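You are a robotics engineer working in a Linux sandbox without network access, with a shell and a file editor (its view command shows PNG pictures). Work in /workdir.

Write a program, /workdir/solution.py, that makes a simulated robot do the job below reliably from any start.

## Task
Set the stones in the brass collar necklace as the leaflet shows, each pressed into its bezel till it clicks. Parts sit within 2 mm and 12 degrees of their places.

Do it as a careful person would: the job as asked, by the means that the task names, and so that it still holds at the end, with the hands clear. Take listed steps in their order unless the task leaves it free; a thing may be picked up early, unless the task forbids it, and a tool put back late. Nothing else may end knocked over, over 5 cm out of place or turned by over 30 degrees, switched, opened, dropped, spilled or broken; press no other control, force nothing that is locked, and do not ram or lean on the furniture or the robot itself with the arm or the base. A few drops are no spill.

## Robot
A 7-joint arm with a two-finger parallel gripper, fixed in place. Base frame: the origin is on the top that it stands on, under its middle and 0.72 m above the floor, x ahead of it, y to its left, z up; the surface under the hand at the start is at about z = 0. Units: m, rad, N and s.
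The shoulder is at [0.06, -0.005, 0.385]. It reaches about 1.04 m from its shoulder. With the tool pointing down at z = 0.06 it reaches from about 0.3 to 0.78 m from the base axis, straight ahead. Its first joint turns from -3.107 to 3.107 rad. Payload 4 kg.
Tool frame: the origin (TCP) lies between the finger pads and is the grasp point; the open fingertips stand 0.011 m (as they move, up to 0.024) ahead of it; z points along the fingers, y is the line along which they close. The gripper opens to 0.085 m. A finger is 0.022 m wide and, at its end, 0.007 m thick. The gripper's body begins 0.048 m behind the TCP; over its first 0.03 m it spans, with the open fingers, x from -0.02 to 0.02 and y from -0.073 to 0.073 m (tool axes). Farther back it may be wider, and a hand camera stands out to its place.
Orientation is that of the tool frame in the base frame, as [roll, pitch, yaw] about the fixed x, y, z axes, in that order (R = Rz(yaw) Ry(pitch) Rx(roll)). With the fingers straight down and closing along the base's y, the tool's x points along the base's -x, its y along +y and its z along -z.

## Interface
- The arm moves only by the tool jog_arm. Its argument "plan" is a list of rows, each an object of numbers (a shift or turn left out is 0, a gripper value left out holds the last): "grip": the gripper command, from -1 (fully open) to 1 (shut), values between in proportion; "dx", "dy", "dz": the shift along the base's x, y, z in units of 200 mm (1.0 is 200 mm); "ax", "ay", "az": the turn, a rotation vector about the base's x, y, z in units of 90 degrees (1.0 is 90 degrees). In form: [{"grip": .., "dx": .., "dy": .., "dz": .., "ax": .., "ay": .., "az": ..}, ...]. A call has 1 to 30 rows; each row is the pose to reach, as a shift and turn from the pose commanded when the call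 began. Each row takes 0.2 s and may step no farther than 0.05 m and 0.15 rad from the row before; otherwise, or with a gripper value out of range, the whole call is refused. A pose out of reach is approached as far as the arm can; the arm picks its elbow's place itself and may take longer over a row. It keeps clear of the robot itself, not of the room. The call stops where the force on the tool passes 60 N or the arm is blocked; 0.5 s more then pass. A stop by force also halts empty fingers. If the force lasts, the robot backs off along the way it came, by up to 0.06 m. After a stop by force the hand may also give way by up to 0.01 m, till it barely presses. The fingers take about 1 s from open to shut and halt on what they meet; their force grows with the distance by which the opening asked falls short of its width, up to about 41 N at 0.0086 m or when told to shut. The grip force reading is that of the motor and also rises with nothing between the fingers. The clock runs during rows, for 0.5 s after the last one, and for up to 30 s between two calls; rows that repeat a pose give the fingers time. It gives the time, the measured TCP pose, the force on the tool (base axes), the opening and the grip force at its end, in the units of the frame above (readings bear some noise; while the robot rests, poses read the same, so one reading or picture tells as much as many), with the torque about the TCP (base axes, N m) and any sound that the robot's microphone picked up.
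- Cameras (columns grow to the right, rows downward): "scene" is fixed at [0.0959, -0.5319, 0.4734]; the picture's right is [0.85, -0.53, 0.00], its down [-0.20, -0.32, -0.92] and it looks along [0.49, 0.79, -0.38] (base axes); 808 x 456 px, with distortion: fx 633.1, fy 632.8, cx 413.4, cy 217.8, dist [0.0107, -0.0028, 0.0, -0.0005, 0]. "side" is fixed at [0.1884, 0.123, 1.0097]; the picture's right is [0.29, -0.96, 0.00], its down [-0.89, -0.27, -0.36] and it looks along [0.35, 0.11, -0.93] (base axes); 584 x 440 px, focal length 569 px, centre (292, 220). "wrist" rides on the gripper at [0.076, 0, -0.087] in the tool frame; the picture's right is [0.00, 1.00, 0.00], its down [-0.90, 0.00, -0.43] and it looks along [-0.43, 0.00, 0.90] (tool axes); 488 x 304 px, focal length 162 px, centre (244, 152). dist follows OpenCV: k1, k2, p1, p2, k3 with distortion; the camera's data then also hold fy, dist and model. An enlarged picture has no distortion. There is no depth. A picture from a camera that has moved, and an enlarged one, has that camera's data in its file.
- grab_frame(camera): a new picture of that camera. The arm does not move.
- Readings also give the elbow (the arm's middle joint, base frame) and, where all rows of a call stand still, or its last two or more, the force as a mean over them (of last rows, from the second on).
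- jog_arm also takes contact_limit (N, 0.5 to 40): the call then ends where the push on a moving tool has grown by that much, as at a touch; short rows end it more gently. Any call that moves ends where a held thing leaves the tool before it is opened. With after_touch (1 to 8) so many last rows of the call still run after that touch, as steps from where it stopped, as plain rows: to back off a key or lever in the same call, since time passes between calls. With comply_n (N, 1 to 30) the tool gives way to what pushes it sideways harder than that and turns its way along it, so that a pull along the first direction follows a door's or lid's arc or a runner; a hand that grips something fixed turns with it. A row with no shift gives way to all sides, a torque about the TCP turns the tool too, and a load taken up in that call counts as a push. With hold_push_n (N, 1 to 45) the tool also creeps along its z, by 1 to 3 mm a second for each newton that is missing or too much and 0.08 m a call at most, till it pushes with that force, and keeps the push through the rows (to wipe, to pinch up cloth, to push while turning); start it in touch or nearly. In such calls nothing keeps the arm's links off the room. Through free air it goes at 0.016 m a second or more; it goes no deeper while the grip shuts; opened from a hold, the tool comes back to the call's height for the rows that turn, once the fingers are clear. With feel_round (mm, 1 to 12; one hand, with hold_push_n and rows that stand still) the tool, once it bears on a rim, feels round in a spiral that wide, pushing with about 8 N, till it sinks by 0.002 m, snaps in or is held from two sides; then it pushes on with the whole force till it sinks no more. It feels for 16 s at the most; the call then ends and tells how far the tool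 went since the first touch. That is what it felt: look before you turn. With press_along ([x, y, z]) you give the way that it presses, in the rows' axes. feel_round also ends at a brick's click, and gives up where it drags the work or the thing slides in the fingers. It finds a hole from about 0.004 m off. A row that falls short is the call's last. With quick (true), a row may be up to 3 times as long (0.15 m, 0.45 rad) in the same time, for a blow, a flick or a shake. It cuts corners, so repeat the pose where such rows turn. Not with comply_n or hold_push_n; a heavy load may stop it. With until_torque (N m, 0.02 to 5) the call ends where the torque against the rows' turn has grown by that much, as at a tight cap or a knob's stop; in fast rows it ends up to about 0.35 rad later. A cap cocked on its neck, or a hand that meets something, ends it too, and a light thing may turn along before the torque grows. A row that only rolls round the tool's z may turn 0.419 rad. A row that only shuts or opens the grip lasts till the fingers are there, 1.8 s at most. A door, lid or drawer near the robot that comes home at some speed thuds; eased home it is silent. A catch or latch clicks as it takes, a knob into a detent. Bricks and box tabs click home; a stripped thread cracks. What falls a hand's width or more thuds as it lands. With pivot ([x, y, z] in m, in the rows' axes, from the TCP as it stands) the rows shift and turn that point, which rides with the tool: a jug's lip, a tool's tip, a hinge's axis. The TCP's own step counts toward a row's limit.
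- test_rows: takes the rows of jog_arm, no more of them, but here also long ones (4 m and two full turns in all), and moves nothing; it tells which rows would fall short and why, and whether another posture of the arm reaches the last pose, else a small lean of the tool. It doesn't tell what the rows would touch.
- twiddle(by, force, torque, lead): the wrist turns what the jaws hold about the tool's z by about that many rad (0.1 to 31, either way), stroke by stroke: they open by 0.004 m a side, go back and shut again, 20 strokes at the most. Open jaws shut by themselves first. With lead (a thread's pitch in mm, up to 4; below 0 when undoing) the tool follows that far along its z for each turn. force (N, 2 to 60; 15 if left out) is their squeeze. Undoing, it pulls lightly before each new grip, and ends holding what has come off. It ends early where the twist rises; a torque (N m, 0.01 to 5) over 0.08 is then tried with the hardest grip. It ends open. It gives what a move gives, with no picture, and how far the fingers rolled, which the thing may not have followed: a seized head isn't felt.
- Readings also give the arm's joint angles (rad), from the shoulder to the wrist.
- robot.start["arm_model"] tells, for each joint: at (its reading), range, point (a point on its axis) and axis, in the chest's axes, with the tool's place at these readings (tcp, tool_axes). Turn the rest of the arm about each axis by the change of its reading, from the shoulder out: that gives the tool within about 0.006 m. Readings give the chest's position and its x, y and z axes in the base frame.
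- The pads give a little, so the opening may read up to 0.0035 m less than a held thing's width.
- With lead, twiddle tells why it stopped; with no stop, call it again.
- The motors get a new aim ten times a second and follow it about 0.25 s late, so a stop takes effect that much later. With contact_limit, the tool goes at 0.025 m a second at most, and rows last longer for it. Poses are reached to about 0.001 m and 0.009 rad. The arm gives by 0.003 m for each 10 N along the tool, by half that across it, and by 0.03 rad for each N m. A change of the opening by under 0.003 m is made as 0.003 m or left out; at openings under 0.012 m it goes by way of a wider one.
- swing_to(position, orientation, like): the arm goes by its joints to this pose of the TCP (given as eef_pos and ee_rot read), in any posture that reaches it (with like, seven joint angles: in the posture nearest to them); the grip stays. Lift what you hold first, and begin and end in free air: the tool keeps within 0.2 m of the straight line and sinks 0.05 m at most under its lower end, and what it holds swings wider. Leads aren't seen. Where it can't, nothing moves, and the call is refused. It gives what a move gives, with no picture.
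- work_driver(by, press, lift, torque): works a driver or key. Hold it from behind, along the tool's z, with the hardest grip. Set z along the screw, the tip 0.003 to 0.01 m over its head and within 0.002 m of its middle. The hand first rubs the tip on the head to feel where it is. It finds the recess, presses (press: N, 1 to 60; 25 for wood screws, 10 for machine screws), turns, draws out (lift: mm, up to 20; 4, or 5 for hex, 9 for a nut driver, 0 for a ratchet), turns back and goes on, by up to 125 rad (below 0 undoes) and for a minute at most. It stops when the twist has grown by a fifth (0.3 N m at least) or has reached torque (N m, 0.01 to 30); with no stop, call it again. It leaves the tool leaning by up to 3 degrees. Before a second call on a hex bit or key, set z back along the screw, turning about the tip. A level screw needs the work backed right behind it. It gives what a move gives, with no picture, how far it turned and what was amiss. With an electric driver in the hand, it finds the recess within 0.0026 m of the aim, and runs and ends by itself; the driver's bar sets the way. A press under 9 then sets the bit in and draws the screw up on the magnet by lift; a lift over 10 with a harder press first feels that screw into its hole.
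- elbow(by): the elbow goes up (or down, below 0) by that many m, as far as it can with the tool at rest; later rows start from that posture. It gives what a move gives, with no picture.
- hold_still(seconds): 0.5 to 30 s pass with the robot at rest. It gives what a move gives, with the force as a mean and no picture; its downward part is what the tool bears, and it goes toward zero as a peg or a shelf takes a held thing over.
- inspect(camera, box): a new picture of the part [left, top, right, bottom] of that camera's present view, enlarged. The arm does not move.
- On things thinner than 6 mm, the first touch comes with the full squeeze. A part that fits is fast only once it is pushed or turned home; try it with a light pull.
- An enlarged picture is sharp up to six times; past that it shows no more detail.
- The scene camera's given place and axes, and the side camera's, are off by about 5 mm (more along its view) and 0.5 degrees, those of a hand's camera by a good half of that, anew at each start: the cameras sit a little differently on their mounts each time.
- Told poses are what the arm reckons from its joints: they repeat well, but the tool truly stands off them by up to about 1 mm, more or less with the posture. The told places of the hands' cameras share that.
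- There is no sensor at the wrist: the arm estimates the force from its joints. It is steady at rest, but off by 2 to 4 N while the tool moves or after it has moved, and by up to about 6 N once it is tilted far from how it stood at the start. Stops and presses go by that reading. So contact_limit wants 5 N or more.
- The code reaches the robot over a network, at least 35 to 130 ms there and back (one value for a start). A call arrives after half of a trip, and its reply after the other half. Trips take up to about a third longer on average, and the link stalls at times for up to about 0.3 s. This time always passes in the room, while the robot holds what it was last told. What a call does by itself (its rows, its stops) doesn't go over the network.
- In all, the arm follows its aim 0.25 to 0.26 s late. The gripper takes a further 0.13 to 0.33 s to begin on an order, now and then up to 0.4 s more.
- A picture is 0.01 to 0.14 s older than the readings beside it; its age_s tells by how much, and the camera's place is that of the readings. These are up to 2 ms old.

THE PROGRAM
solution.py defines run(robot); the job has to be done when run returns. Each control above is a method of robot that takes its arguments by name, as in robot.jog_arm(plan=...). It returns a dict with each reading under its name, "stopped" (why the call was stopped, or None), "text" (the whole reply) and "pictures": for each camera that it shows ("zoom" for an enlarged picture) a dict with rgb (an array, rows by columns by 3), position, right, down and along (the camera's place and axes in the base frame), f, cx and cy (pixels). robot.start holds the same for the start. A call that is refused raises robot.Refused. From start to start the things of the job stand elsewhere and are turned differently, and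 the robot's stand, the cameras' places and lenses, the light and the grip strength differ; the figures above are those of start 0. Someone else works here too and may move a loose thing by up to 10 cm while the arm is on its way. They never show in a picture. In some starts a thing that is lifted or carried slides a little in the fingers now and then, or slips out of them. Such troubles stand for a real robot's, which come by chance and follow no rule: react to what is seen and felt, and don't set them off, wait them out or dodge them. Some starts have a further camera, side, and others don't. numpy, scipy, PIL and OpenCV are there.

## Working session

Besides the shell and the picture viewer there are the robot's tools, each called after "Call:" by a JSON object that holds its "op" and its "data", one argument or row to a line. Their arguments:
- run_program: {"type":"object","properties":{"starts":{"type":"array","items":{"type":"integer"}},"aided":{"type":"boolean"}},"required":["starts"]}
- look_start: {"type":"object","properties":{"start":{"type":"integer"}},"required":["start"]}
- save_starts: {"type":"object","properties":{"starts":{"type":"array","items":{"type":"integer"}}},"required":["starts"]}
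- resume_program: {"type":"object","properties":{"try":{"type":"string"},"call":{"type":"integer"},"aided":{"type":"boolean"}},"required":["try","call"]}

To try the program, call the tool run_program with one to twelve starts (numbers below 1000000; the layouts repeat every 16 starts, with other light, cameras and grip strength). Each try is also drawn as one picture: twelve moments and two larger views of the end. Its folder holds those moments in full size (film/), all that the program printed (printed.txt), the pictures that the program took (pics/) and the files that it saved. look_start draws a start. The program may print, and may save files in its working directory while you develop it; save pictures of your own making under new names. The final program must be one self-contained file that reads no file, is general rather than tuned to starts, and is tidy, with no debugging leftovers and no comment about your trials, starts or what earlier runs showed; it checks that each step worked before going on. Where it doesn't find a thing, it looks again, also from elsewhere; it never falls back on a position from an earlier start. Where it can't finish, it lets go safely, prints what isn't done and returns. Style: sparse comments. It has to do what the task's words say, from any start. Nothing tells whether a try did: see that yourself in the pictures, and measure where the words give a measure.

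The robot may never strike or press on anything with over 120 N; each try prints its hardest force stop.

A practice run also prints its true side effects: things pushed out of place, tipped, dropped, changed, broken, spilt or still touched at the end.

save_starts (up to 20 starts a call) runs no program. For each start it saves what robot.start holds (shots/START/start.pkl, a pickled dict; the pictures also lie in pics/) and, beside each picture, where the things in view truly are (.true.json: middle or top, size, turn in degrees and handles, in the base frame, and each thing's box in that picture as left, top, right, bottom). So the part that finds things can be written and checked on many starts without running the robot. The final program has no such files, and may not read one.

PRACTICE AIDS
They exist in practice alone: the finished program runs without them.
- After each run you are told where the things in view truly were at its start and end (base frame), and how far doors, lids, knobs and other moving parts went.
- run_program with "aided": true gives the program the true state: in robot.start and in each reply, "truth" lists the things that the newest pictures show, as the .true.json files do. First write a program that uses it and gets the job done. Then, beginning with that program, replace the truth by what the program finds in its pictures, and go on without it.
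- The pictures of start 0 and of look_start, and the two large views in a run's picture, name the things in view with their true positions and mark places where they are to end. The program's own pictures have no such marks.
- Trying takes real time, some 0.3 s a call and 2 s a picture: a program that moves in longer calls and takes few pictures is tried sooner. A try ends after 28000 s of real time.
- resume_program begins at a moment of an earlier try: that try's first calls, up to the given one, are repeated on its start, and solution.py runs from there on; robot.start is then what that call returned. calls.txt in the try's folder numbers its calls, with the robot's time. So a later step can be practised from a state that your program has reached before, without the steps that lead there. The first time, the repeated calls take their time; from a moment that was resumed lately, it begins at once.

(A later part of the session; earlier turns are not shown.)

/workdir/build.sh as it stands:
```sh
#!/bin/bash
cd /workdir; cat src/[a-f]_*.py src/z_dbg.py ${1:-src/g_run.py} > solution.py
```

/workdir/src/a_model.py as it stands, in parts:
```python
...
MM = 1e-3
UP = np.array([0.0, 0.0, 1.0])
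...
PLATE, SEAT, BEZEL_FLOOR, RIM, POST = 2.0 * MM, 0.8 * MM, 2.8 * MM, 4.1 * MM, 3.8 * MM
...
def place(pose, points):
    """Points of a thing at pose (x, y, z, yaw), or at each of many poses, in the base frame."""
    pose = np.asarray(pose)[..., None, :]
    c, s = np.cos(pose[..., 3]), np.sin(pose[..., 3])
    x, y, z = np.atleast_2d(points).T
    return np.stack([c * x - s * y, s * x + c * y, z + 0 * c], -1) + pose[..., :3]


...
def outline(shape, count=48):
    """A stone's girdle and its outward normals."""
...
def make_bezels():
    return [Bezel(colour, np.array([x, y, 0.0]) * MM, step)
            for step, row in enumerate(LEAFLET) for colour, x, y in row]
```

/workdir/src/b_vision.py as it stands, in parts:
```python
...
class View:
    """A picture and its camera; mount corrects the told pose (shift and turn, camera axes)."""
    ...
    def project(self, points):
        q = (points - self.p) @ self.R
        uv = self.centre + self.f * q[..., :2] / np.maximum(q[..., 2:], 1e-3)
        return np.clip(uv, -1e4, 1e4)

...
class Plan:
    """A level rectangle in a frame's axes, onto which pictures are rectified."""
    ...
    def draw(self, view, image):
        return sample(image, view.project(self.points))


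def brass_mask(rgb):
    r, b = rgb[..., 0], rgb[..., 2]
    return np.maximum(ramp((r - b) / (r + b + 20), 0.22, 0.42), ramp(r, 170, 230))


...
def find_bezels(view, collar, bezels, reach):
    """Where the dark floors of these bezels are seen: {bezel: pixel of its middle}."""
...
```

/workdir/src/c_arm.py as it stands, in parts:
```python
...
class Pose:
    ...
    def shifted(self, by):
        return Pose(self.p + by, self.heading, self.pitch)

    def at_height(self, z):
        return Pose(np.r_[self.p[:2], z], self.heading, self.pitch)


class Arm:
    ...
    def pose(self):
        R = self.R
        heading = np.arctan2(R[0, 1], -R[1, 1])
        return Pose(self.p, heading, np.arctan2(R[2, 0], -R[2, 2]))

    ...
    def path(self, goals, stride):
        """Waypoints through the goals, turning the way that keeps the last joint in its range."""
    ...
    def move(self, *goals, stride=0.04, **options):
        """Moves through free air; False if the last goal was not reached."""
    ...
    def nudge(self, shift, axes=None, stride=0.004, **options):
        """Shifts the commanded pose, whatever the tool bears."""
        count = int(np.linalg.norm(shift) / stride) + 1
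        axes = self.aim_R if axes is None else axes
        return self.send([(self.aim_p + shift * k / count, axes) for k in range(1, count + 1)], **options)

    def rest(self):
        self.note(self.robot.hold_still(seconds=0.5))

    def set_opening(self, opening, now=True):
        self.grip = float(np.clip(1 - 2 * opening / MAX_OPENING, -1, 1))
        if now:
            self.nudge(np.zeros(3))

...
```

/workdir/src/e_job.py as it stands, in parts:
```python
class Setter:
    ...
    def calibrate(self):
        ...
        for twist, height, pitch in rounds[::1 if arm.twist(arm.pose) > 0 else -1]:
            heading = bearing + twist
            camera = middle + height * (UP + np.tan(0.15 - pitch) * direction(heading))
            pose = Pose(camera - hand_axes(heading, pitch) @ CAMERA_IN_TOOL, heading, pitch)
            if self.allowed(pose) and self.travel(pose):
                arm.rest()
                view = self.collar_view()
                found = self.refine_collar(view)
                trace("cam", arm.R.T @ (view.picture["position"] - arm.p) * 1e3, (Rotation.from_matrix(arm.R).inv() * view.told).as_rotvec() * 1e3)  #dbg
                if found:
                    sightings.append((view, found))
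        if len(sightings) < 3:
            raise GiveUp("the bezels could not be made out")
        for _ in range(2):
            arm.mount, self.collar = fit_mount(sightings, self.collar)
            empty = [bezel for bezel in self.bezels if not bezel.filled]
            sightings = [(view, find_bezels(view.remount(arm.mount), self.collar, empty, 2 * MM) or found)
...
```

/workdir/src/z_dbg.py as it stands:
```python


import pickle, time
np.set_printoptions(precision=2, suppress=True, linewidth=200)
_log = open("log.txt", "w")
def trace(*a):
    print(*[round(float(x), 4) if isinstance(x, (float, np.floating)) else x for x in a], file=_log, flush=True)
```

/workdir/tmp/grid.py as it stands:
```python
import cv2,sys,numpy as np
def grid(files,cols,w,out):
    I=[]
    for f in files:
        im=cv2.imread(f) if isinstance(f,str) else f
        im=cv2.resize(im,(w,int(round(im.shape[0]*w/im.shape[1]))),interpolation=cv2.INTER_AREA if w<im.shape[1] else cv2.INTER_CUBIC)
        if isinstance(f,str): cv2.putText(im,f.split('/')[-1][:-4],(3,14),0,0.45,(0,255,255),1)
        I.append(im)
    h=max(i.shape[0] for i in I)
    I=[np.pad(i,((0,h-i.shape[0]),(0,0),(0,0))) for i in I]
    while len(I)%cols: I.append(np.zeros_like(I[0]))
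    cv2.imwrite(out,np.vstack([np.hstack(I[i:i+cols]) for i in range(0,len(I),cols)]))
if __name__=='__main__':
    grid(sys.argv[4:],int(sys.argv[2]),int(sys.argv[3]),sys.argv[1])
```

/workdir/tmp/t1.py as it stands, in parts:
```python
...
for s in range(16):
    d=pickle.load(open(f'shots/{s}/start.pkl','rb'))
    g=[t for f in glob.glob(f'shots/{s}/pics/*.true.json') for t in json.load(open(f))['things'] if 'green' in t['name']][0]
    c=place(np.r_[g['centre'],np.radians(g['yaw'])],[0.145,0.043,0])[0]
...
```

View /workdir/tmp/a.png

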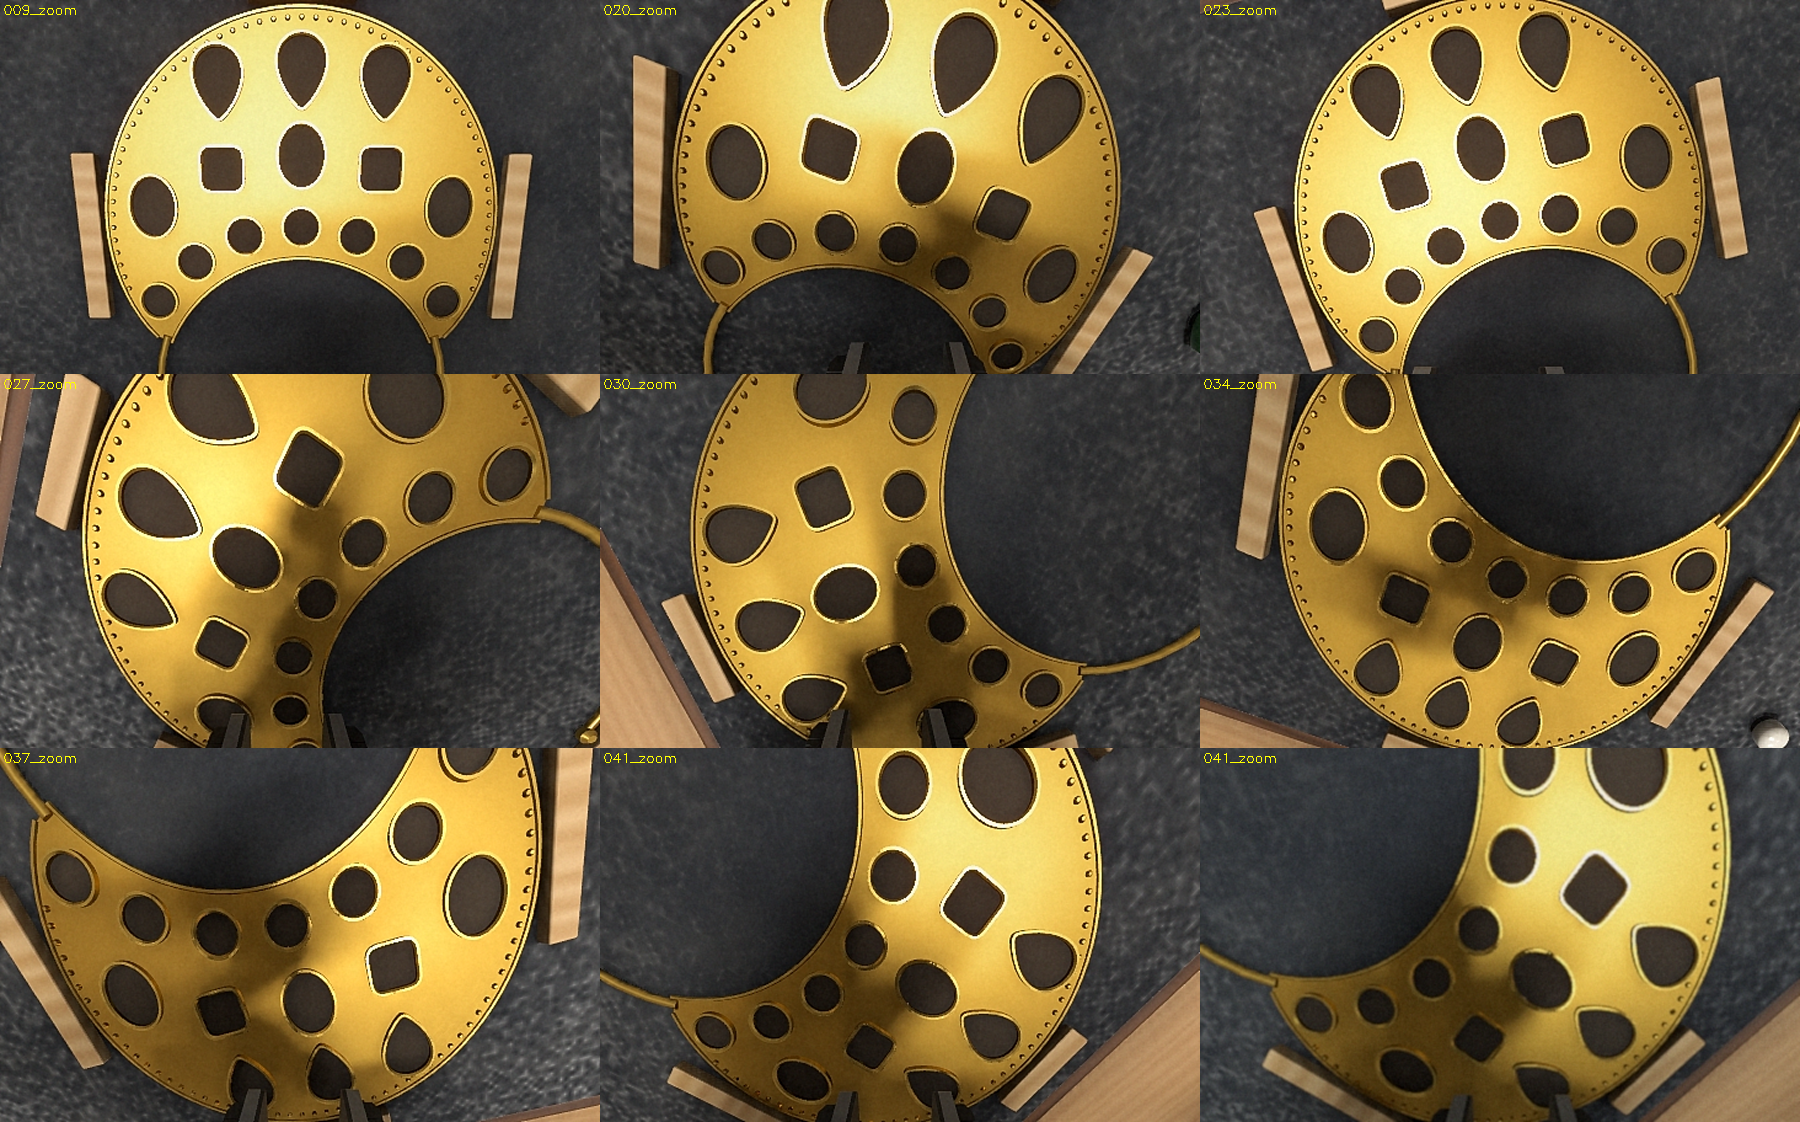

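```bash
cd /workdir; cat > tmp/lib.py <<'E'
import sys, json, glob, pickle, os
sys.path.insert(0,'/workdir/tmp')
import re
src=''.join(open(f).read() for f in sorted(glob.glob('/workdir/src/[a-f]_*.py')))
exec(src)
np.set_printoptions(precision=2, suppress=True, linewidth=200)
def trace(*a): print(*a)
from grid import grid
def load(path):
    d=json.load(open(path[:-4]+'.json')); d['rgb']=cv2.imread(path)[...,::-1].copy(); return d
def canvas(view,k=2):
    return cv2.resize(np.ascontiguousarray(view.rgb[...,::-1].astype(np.uint8)),None,fx=k,fy=k,interpolation=cv2.INTER_CUBIC)
def dots(im,uv,k=2,col=(0,255,0),r=1):
    for u in np.atleast_2d(uv): cv2.circle(im,tuple(int(round(x*k*16-8)) for x in u),int(r*16),col,-1,cv2.LINE_AA,4)
E
cat > tmp/t2.py <<'E'
from lib import *
B=make_bezels(); collar=np.array([244.41,384.25,23.2,4711.63])/1e3
ims=[]
for n in ('027','034','037','041'):
    v=View(load(f'runs/010_start8/pics/{n}_zoom.png'),np.array([0.56,-2.89,0.08,-3.23,1.81,2.32])/1e3)
    m=brass_mask(v.rgb)
    im=cv2.resize(cv2.cvtColor((m*255).astype(np.uint8),cv2.COLOR_GRAY2BGR),None,fx=2,fy=2)
    f=find_bezels(v,collar,B,3*MM)
    for b in B:
        dots(im,v.project(place(collar,outline(b.shape)[0]+b.at+UP*RIM)),col=(0,255,0) if b in f else (0,0,255))
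    ims.append(im)
grid(ims,2,900,'tmp/a.png')
E
python3 tmp/t2.py
```

```text
(no output)
```

View /workdir/tmp/a.png

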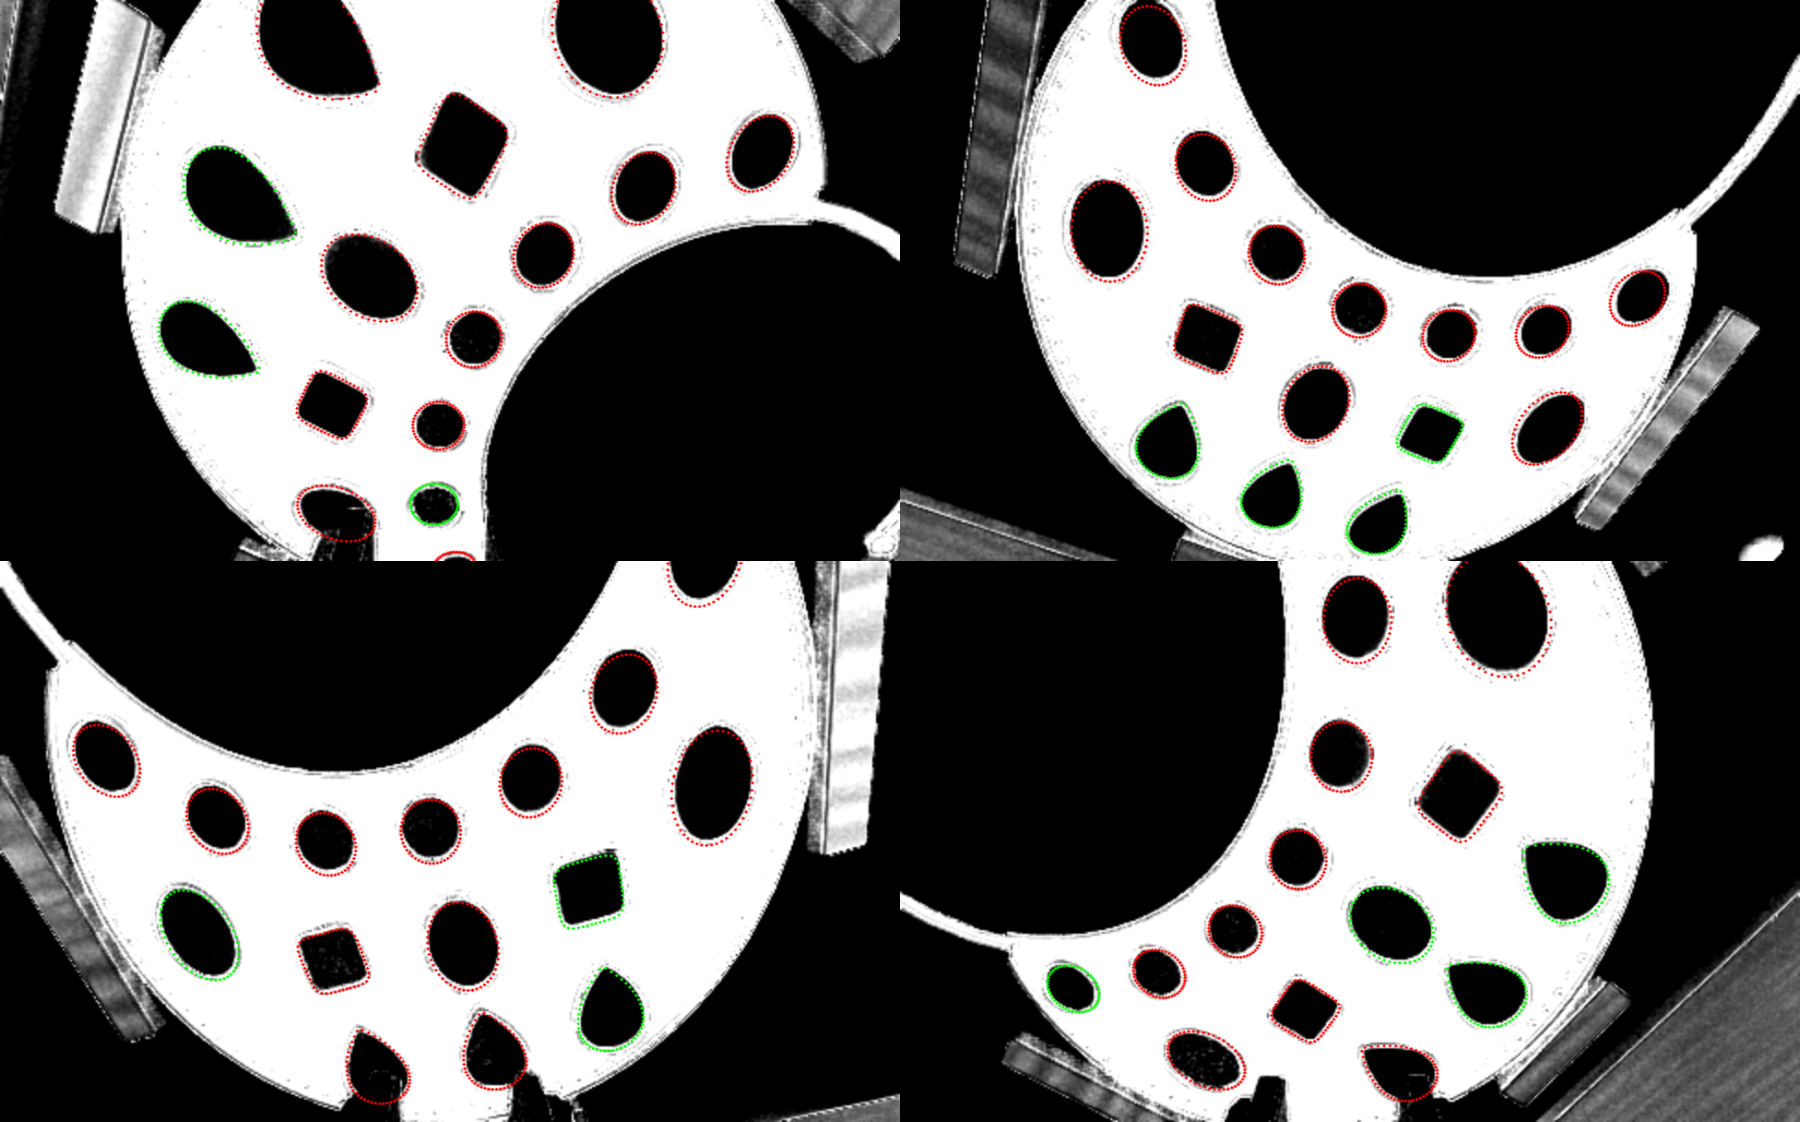

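```bash
cd /workdir; python3 tmp/grid.py tmp/a.png 3 600 runs/010_start8/pics/0{45,52,56}_zoom.png runs/010_start2/pics/0{45,52,55}_zoom.png; python3 - <<'E'
import json,glob,pickle
for s in range(16):
    f=glob.glob(f'shots/{s}/pics/*scene*.true.json') or glob.glob(f'shots/{s}/*scene*.true.json')
    d=json.load(open(f[0]))
    if s==0: print(str(d)[:700])
    T=d if isinstance(d,list) else d.get('things',d)
    print(s, sorted({(t.get('middle') or t.get('top'))[2] for t in T if 'stone' in t['name']}), [ (t.get('middle') or t.get('top')) for t in T if t['name'].startswith('brass') or t['name'].endswith('necklace')])
for r in ('005','006','007','008'):
    L=pickle.load(open(f'runs/{r}_start4/log.pkl','rb')); print(r,[l[0] for l in L])
E
```

```text
{'time_s': 0.0, 'things': [{'name': 'red round stone', 'centre': [0.581, 0.309, 0.034], 'size': [0.014, 0.014, 0.012], 'yaw': -135.0, 'tilt': 0, 'foot_top_z': [0.028, 0.04], 'box': [386, 232, 394, 240]}, {'name': 'white round stone', 'centre': [0.418, 0.061, 0.034], 'size': [0.014, 0.014, 0.012], 'yaw': -135.0, 'tilt': 0, 'foot_top_z': [0.028, 0.04], 'box': [372, 327, 383, 338]}, {'name': 'red round stone', 'centre': [0.337, 0.065, 0.034], 'size': [0.014, 0.014, 0.012], 'yaw': -135.0, 'tilt': 0, 'foot_top_z': [0.028, 0.04], 'box': [311, 344, 323, 357]}, {'name': 'white round stone', 'centre': [0.704, 0.263, 0.034], 'size': [0.014, 0.014, 0.012], 'yaw': -135.0, 'tilt': 0, 'foot_top_z': [0.028Traceback (most recent call last):
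  File "<stdin>", line 7, in <module>
TypeError: 'NoneType' object is not subscriptable
```

View /workdir/tmp/a.png

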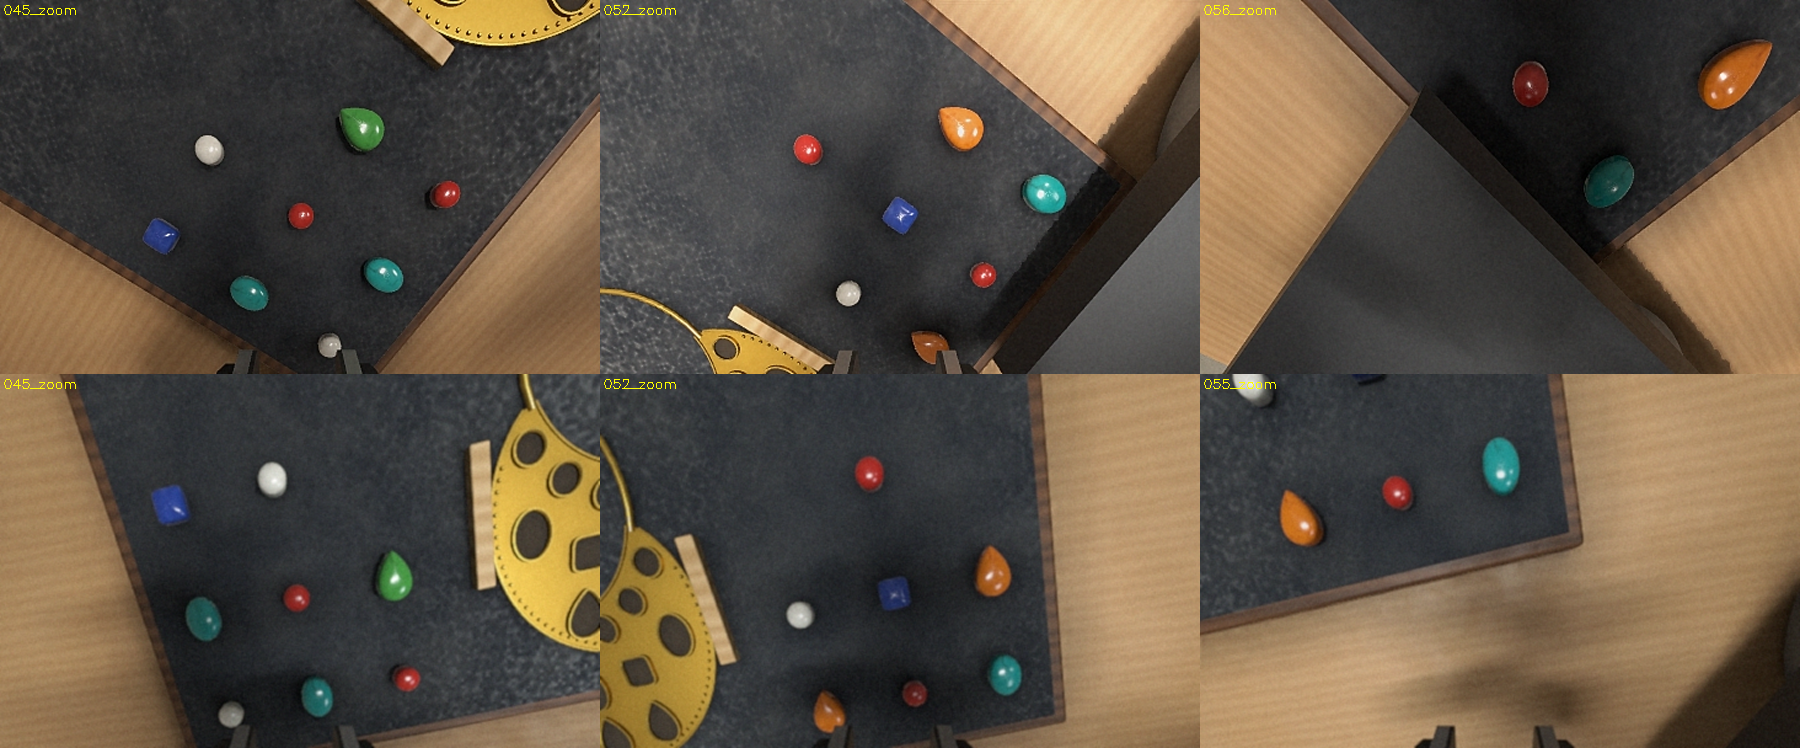

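```bash
cd /workdir; python3 - <<'E'
import json,glob,pickle,sys
sys.path.insert(0,'tmp')
from grid import grid
for s in range(16):
    f=glob.glob(f'shots/{s}/pics/*scene*.true.json') or glob.glob(f'shots/{s}/*scene*.true.json')
    T=json.load(open(f[0]))['things']
    print(s, sorted({t['centre'][2] for t in T if 'stone' in t['name']}), end='; ')
print()
I=[]
for r in ('005','006','007','008'):
    L=pickle.load(open(f'runs/{r}_start4/log.pkl','rb')); print(r,[l[0] for l in L])
    if r in('007','008'): I+=[l[1]['rgb'][...,::-1].copy() for l in L if l[1] is not None]
print(len(I))
grid(I[:24],6,300,'tmp/a.png')
E
```

```text
0 [0.034]; 1 [0.034]; 2 [0.034]; 3 [0.034]; 4 [0.034]; 5 [0.034]; 6 [0.034]; 7 [0.034]; 8 [0.034]; 9 [0.034]; 10 [0.034]; 11 [0.034]; 12 [0.034]; 13 [0.034]; 14 [0.034]; 15 [0.034]; 
005 ['collar', 'collar', 'collar', 'collar', 'collar', 'collar', 'collar', 'collar', 'collar', 'collar', 'collar', 'collar', 'collar', 'collar', 'low', 'low', 'low']
006 ['collar', 'collar', 'collar', 'collar', 'collar', 'top', 'top', 'top', 'top', 'low', 'low', 'low', 'low']
007 ['pre', 'held', 'over', 'in', 'pre', 'held', 'over', 'in', 'pre', 'held', 'over', 'in', 'pre', 'held', 'over', 'in']
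008 ['held', 'over', 'in', 'held', 'over', 'in', 'held', 'over', 'in', 'held', 'over', 'in', 'held', 'over', 'in']
31
```

View /workdir/tmp/a.png

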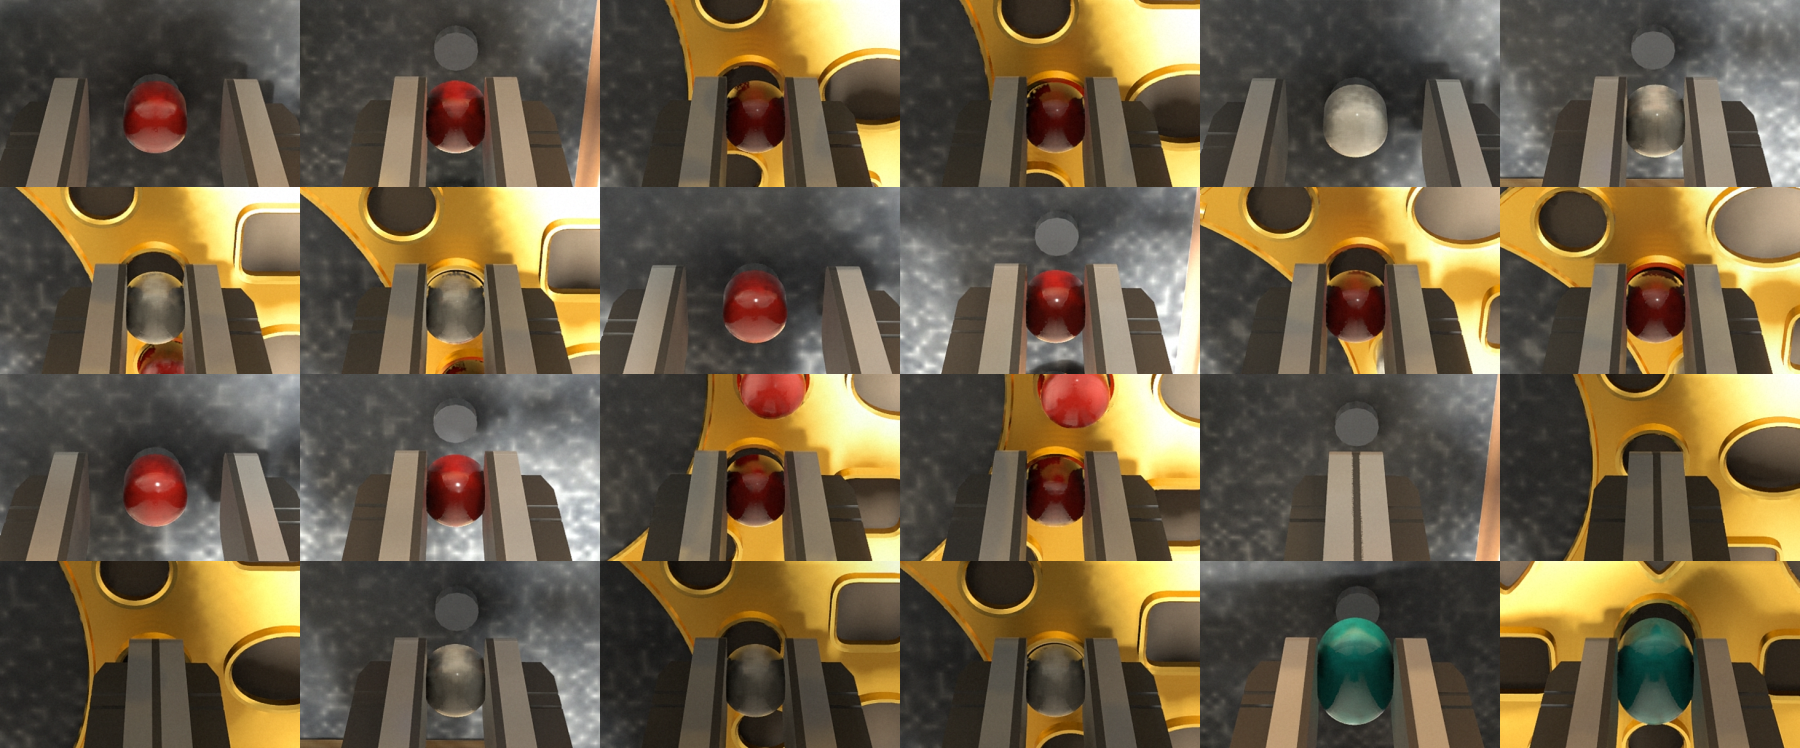

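```bash
cd /workdir; cat > tmp/t3.py <<'E'
from lib import *
from collections import defaultdict
S=defaultdict(list)
for s in range(16):
    for f in glob.glob(f'shots/{s}/pics/*.true.json'):
        T=json.load(open(f))['things']; rgb=cv2.imread(f.replace('.true.json','.png'))[...,::-1].astype(np.float32)
        for t in T:
            if 'stone' in t['name']:
                l,tp,r,b=t['box']
                if r-l<9: continue
                cx,cy=(l+r)//2,(tp+b)//2
                p=rgb[cy-1:cy+2,cx-1:cx+2].reshape(-1,3)
                if len(p)<9: continue
                h=cv2.cvtColor(np.median(p,0)[None,None]/255,cv2.COLOR_RGB2HSV)[0,0]
                S[t['name'].split()[0]].append([(h[0]+30)%360-30,h[1],h[2]])
for k,v in S.items(): print(k,len(v),np.percentile(v,[5,25,50,75,95],axis=0).T.tolist().__repr__()[:0], np.percentile(v,[5,25,50,75,95],axis=0).T.ravel())
for s in range(16):
    d=pickle.load(open(f'shots/{s}/start.pkl','rb')); w=d['pictures']['wrist']
    R=Rotation.from_euler('xyz',d['ee_rot']).as_matrix()
    print(s,round(w['f'],1),R.T@(np.array(w['position'])-d['eef_pos'])*1e3, R.T@w['along'], list(d['pictures']))
E
python3 tmp/t3.py; python3 tmp/grid.py tmp/a.png 4 450 shots/{0..15}/pics/000_wrist.png
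```

```text
Traceback (most recent call last):
  File "/workdir/tmp/t3.py", line 9, in <module>
    l,tp,r,b=t['box']
             ~^^^^^^^
KeyError: 'box'
```

View /workdir/tmp/a.png

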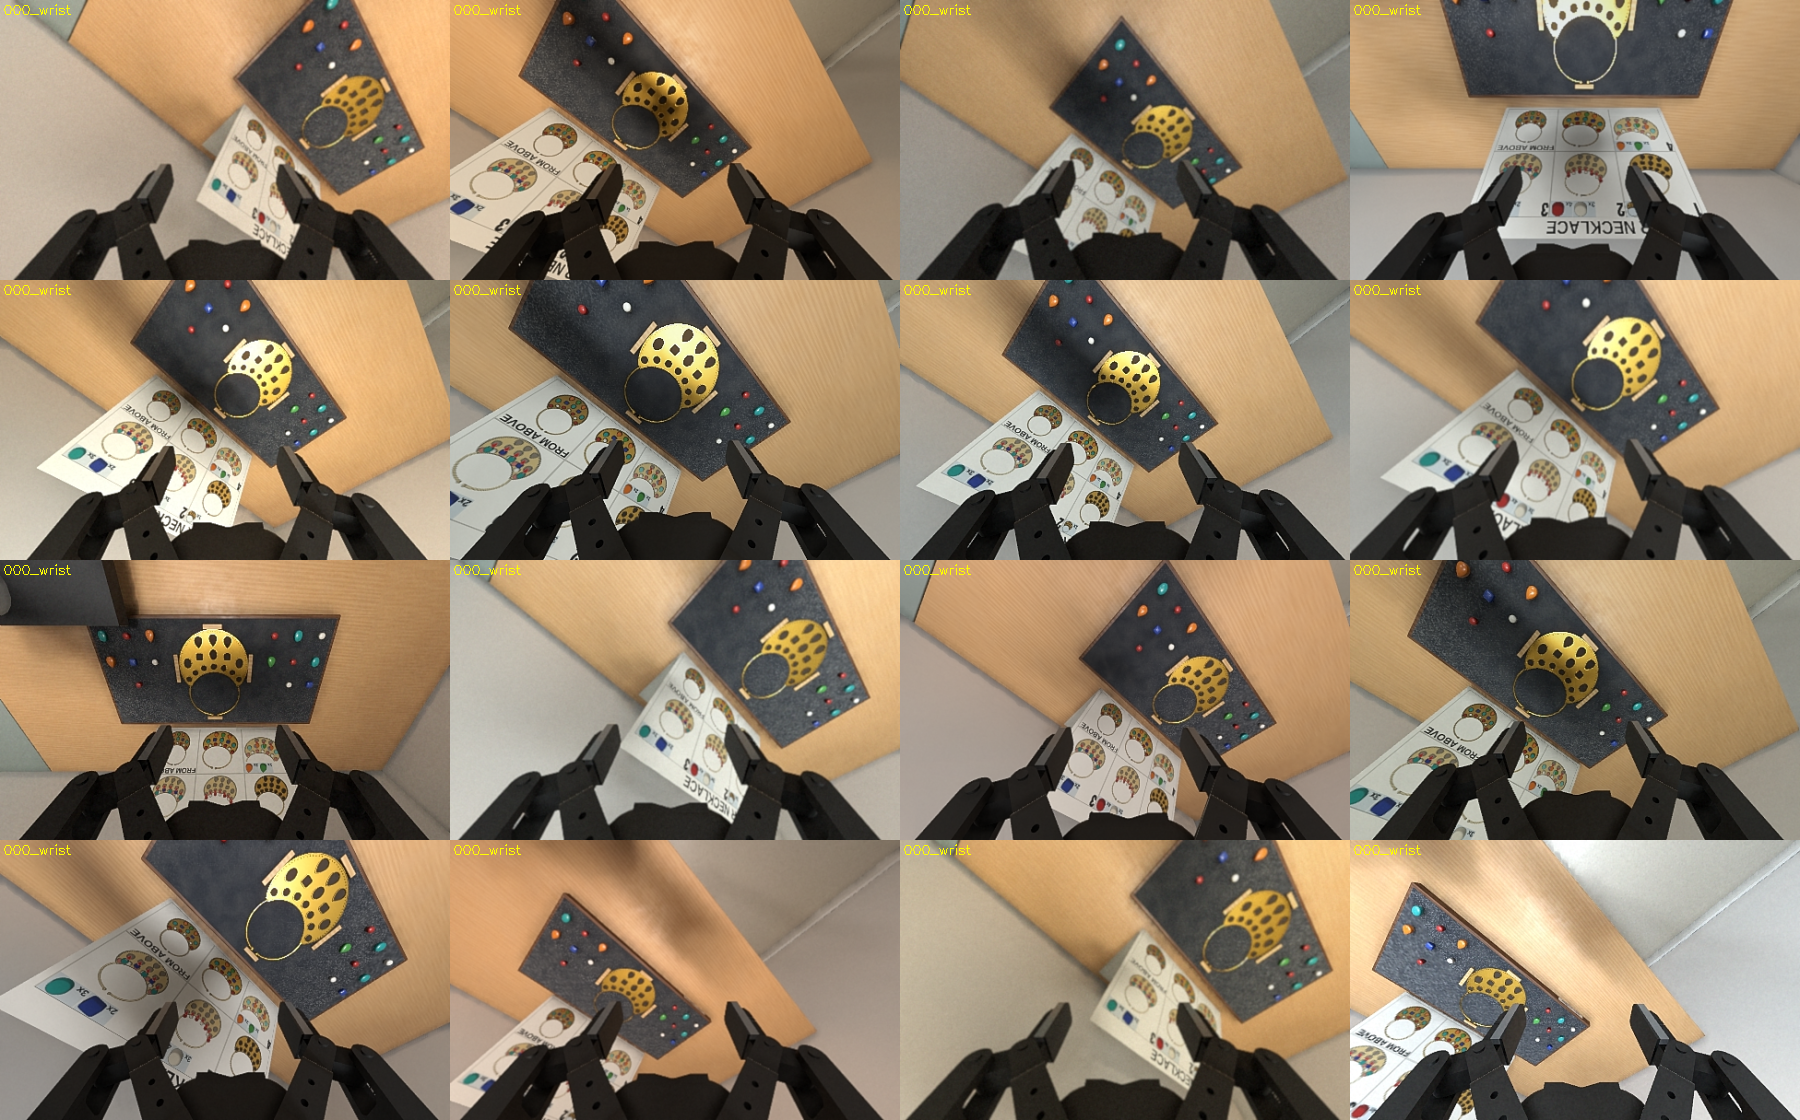

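```bash
cd /workdir; sed -i "s/if 'stone' in t\['name'\]:/if 'stone' in t['name'] and 'box' in t:/" tmp/t3.py; python3 tmp/t3.py; cat > tmp/t4.py <<'E'
from lib import *
collar=np.array([244.41,384.25,23.2,4711.63])/1e3
m=np.array([0.56,-2.89,0.08,-3.23,1.81,2.32])/1e3
v=View(load('runs/010_start8/pics/048_zoom.png'),m); v2=View(load('runs/010_start8/pics/008_wrist.png'),m)
ims=[]
for vv in (v,v2):
    c=collar.copy(); c[2]=0.032
    pl=Plan(c,(-0.125,0.125),(-0.15,0.15),0.0004)
    im=pl.draw(vv,vv.rgb)[...,::-1].astype(np.uint8).copy()
    for x in range(-120,121,20): cv2.line(im,(int((x+125)/0.4),0),(int((x+125)/0.4),750),(0,255,0) if x==0 else (90,90,90),1)
    for y in range(-140,141,20): cv2.line(im,(0,int((y+150)/0.4)),(625,int((y+150)/0.4)),(0,255,0) if y==0 else (90,90,90),1)
    ims.append(im[::-1])
grid(ims,2,625,'tmp/a.png')
E
python3 tmp/t4.py
```

```text
red 89  [-1.38  1.17  2.03  3.38  4.89  0.49  0.56  0.61  0.68  0.74  0.35  0.48  0.59  0.73  0.87]
teal 126  [168.58 174.12 178.46 180.   183.69   0.32   0.44   0.5    0.6    0.69   0.42   0.57   0.66   0.76   0.92]
blue 80  [224.79 226.91 227.88 229.71 232.01   0.28   0.39   0.46   0.55   0.66   0.35   0.49   0.63   0.74   0.92]
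orange 86  [21.86 24.47 26.57 29.11 38.97  0.23  0.45  0.57  0.66  0.74  0.55  0.75  0.91  1.    1.  ]
green 44  [106.94 111.99 118.92 121.69 127.17   0.32   0.38   0.43   0.46   0.5    0.39   0.51   0.63   0.69   0.82]
white 57  [ 26.9   39.13  53.33 120.   193.29   0.02   0.03   0.06   0.09   0.15   0.45   0.67   0.78   0.9    0.97]
0 162.5 [ 76.38  -0.61 -87.65] [-0.43 -0.    0.9 ] ['scene', 'wrist', 'side']
1 162.5 [ 76.1    0.57 -87.7 ] [-0.43 -0.    0.9 ] ['scene', 'wrist', 'side']
2 162.5 [ 75.9   -0.08 -87.5 ] [-0.43  0.    0.9 ] ['scene', 'wrist', 'side']
3 162.5 [ 76.43   0.86 -87.83] [-0.43  0.    0.9 ] ['scene', 'wrist', 'side']
4 162.5 [ 76.92   0.51 -87.45] [-0.43 -0.    0.9 ] ['scene', 'wrist', 'side']
5 162.5 [ 76.35   0.59 -87.41] [-0.43 -0.    0.9 ] ['scene', 'wrist', 'side']
6 162.5 [ 76.2    0.63 -87.8 ] [-0.43  0.    0.9 ] ['scene', 'wrist', 'side']
7 162.5 [ 76.1   -0.48 -87.6 ] [-0.43  0.    0.9 ] ['scene', 'wrist', 'side']
8 162.5 [ 77.     0.57 -87.8 ] [-0.43 -0.    0.9 ] ['scene', 'wrist', 'side']
9 162.5 [ 75.48  -0.4  -87.75] [-0.43  0.    0.9 ] ['scene', 'wrist', 'side']
10 162.5 [ 77.18   0.3  -87.55] [-0.43 -0.    0.9 ] ['scene', 'wrist', 'side']
11 162.5 [ 75.5   -0.28 -87.8 ] [-0.43  0.    0.9 ] ['scene', 'wrist', 'side']
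12 162.5 [ 75.7   -0.28 -87.4 ] [-0.43 -0.    0.9 ] ['scene', 'wrist', 'side']
13 162.5 [ 76.3    0.78 -87.5 ] [-0.43  0.    0.9 ] ['scene', 'wrist', 'side']
14 162.5 [ 76.9   -0.42 -87.6 ] [-0.43 -0.    0.9 ] ['scene', 'wrist', 'side']
15 162.5 [ 76.9    0.03 -87.8 ] [-0.43  0.    0.9 ] ['scene', 'wrist', 'side']
```

View /workdir/tmp/a.png

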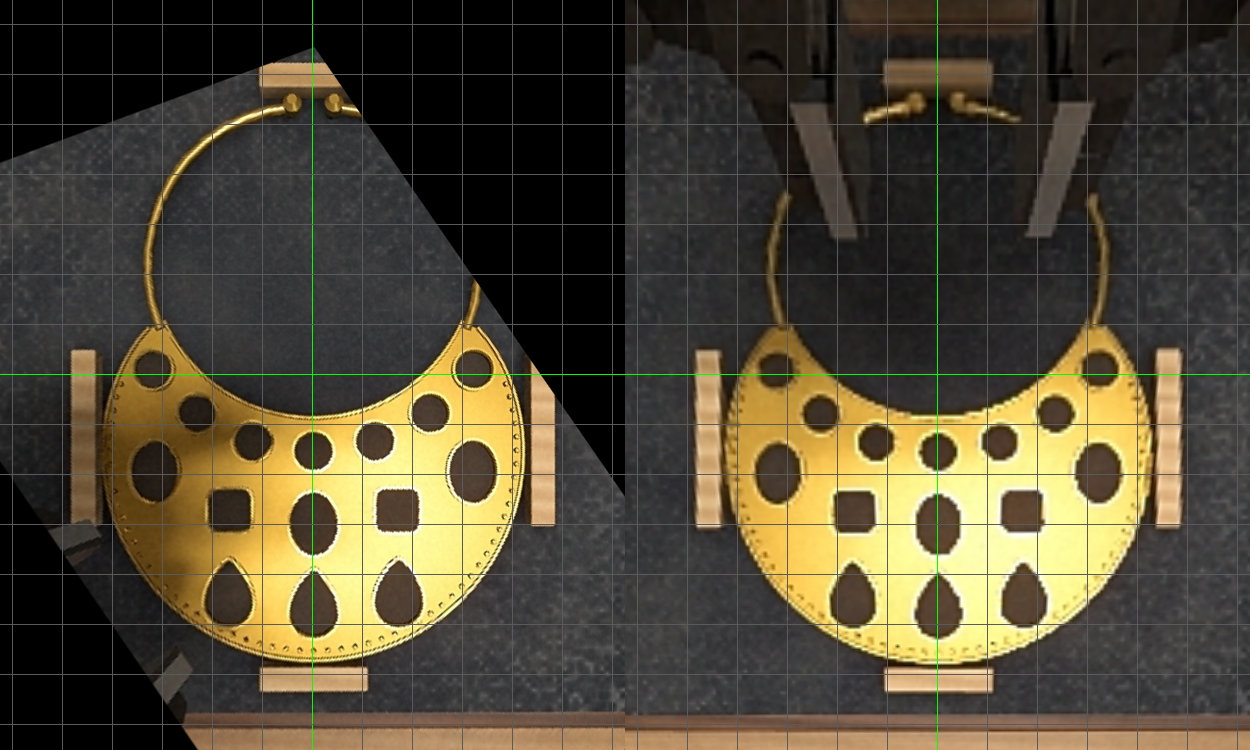

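```bash
cd /workdir; cat > src/x2.py <<'E'


def run(robot):
    arm = Arm(robot)
    arm.set_opening(0.03, now=False)
    arm.move(arm.pose.at_height(0.38))
    P = Pose(np.array([0.52, 0.17, 0.10]), -0.8)
    arm.move(P.at_height(0.38), P.at_height(0.2))
    r = robot.inspect(camera="wrist", box=[100, 50, 200, 120]); trace(list(r.keys()), r["joint angles"], r["ee_rot"])
    def e(t): return np.round((arm.p - t) * 1e3, 1)
    for k in range(4):
        arm.move(P.shifted(np.array([0.01 * (k // 2), -0.01 * (k // 2), 0.02]))); arm.move(P); a = e(P.p); arm.rest(); b = e(P.p)
        o = [a, b]
        for j in range(2):
            arm.nudge(-UP * 0.003); o.append(e(arm.aim_p))
        trace("rep", *o)
    for ax in range(3):
        arm.move(P.shifted(UP * 0.02)); arm.move(P); arm.rest(); o = []
        for j in range(20):
            arm.nudge(np.eye(3)[ax] * (0.0002 if j < 10 else -0.0002)); o.append(e(P.p))
        trace("stair", ax); trace(np.array(o).T)
    for gain in (0.4, 0.7):
        for k in range(4):
            Q = P.shifted(np.array([0.013 * k, 0.02 * gain, 0]))
            arm.move(Q.shifted(np.array([0.01, 0.01, 0.015])), Q); o = [e(Q.p)]
            for j in range(5):
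                d = (Q.p - arm.p) * gain * [1, 1, 0]
                arm.nudge(d); o.append(e(Q.p))
            arm.nudge(-UP * 0.003); o.append(e(Q.p - UP * 0.003))
            trace("gain", gain, *[x[:2] for x in o])
E
./build.sh src/x2.py
```

```text
(no output)
```

Call:
{"op": "run_program", "data": {
  "starts": [2]
}}

```text
start 2: the program crashed; ended at 10 s after 4 calls; force stops 0; side effects: none; picture: runs/011_start2/film.png
truly, at the start (base frame, m): red round stone middle [0.581, 0.38, 0.034], turned -135.0 degrees; white round stone middle [0.418, 0.132, 0.034], turned -135.0 degrees; red round stone middle [0.337, 0.136, 0.034], turned -135.0 degrees; white round stone middle [0.704, 0.334, 0.034], turned -135.0 degrees; red round stone middle [0.662, 0.376, 0.034], turned -135.0 degrees; white round stone middle [0.658, 0.457, 0.034], turned -135.0 degrees; red round stone middle [0.421, 0.051, 0.034], turned -135.0 degrees; teal oval stone middle [0.298, 0.097, 0.034], turned -135.0 degrees; blue square stone middle [0.379, 0.093, 0.034], turned -135.0 degrees; teal oval stone middle [0.62, 0.418, 0.034], turned -135.0 degrees; blue square stone middle [0.743, 0.372, 0.034], turned -135.0 degrees; teal oval stone middle [0.701, 0.415, 0.034], turned -135.0 degrees; orange drop stone middle [0.376, 0.175, 0.034], turned -135.0 degrees; green drop stone middle [0.623, 0.337, 0.034], turned -135.0 degrees; orange drop stone middle [0.34, 0.054, 0.034], turned -135.0 degrees; brass collar middle [0.551, 0.204, 0.027], turned -135.0 degrees
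truly, at the end (base frame, m): red round stone middle [0.581, 0.38, 0.034], turned -135.0 degrees; white round stone middle [0.418, 0.132, 0.034], turned -135.0 degrees; red round stone middle [0.337, 0.136, 0.034], turned -135.0 degrees; white round stone middle [0.704, 0.334, 0.034], turned -135.0 degrees; red round stone middle [0.662, 0.376, 0.034], turned -135.0 degrees; white round stone middle [0.658, 0.457, 0.034], turned -135.0 degrees; red round stone middle [0.421, 0.051, 0.034], turned -135.0 degrees; teal oval stone middle [0.298, 0.097, 0.034], turned -135.0 degrees; blue square stone middle [0.379, 0.093, 0.034], turned -135.0 degrees; teal oval stone middle [0.62, 0.418, 0.034], turned -135.0 degrees; blue square stone middle [0.743, 0.372, 0.034], turned -135.0 degrees; teal oval stone middle [0.701, 0.415, 0.034], turned -135.0 degrees; orange drop stone middle [0.376, 0.175, 0.034], turned -135.0 degrees; green drop stone middle [0.623, 0.337, 0.034], turned -135.0 degrees; orange drop stone middle [0.34, 0.054, 0.034], turned -135.0 degrees; brass collar middle [0.551, 0.204, 0.027], turned -135.0 degrees
Traceback (most recent call last):
  File "solution.py", line 658, in run
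    r = robot.inspect(camera="wrist", box=[100, 50, 200, 120]); trace(list(r.keys()), r["joint angles"], r["ee_rot"])
                                                                                      ~^^^^^^^^^^^^^^^^
KeyError: 'joint angles'
```

```bash
cd /workdir; cat $(ls -d runs/*_start2 | tail -1)/log.txt
```

```text
(no output)
```

```bash
cd /workdir; sed -i 's/trace(list(r.keys()), r\["joint angles"\], r\["ee_rot"\])/trace(list(r.keys()), r["text"], arm.state["text"])/' src/x2.py; ./build.sh src/x2.py
```

```text
(no output)
```

Call:
{"op": "run_program", "data": {
  "starts": [2]
}}

```text
start 2: the program ran to its end; ended at 125 s after 149 calls; force stops 0; side effects: none; picture: runs/012_start2/film.png
truly, at the start (base frame, m): red round stone middle [0.581, 0.38, 0.034], turned -135.0 degrees; white round stone middle [0.418, 0.132, 0.034], turned -135.0 degrees; red round stone middle [0.337, 0.136, 0.034], turned -135.0 degrees; white round stone middle [0.704, 0.334, 0.034], turned -135.0 degrees; red round stone middle [0.662, 0.376, 0.034], turned -135.0 degrees; white round stone middle [0.658, 0.457, 0.034], turned -135.0 degrees; red round stone middle [0.421, 0.051, 0.034], turned -135.0 degrees; teal oval stone middle [0.298, 0.097, 0.034], turned -135.0 degrees; blue square stone middle [0.379, 0.093, 0.034], turned -135.0 degrees; teal oval stone middle [0.62, 0.418, 0.034], turned -135.0 degrees; blue square stone middle [0.743, 0.372, 0.034], turned -135.0 degrees; teal oval stone middle [0.701, 0.415, 0.034], turned -135.0 degrees; orange drop stone middle [0.376, 0.175, 0.034], turned -135.0 degrees; green drop stone middle [0.623, 0.337, 0.034], turned -135.0 degrees; orange drop stone middle [0.34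, 0.054, 0.034], turned -135.0 degrees; brass collar middle [0.551, 0.204, 0.027], turned -135.0 degrees
truly, at the end (base frame, m): red round stone middle [0.581, 0.38, 0.034], turned -135.0 degrees; white round stone middle [0.418, 0.132, 0.034], turned -135.0 degrees; red round stone middle [0.337, 0.136, 0.034], turned -135.0 degrees; white round stone middle [0.704, 0.334, 0.034], turned -135.0 degrees; red round stone middle [0.662, 0.376, 0.034], turned -135.0 degrees; white round stone middle [0.658, 0.457, 0.034], turned -135.0 degrees; red round stone middle [0.421, 0.051, 0.034], turned -135.0 degrees; teal oval stone middle [0.298, 0.097, 0.034], turned -135.0 degrees; blue square stone middle [0.379, 0.093, 0.034], turned -135.0 degrees; teal oval stone middle [0.62, 0.418, 0.034], turned -135.0 degrees; blue square stone middle [0.743, 0.372, 0.034], turned -135.0 degrees; teal oval stone middle [0.701, 0.415, 0.034], turned -135.0 degrees; orange drop stone middle [0.376, 0.175, 0.034], turned -135.0 degrees; green drop stone middle [0.623, 0.337, 0.034], turned -135.0 degrees; orange drop stone middle [0.34, 0.054, 0.034], turned -135.0 degrees; collar necklace project board middle [0.552, 0.203, 0.016], turned -135.0 degrees
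```

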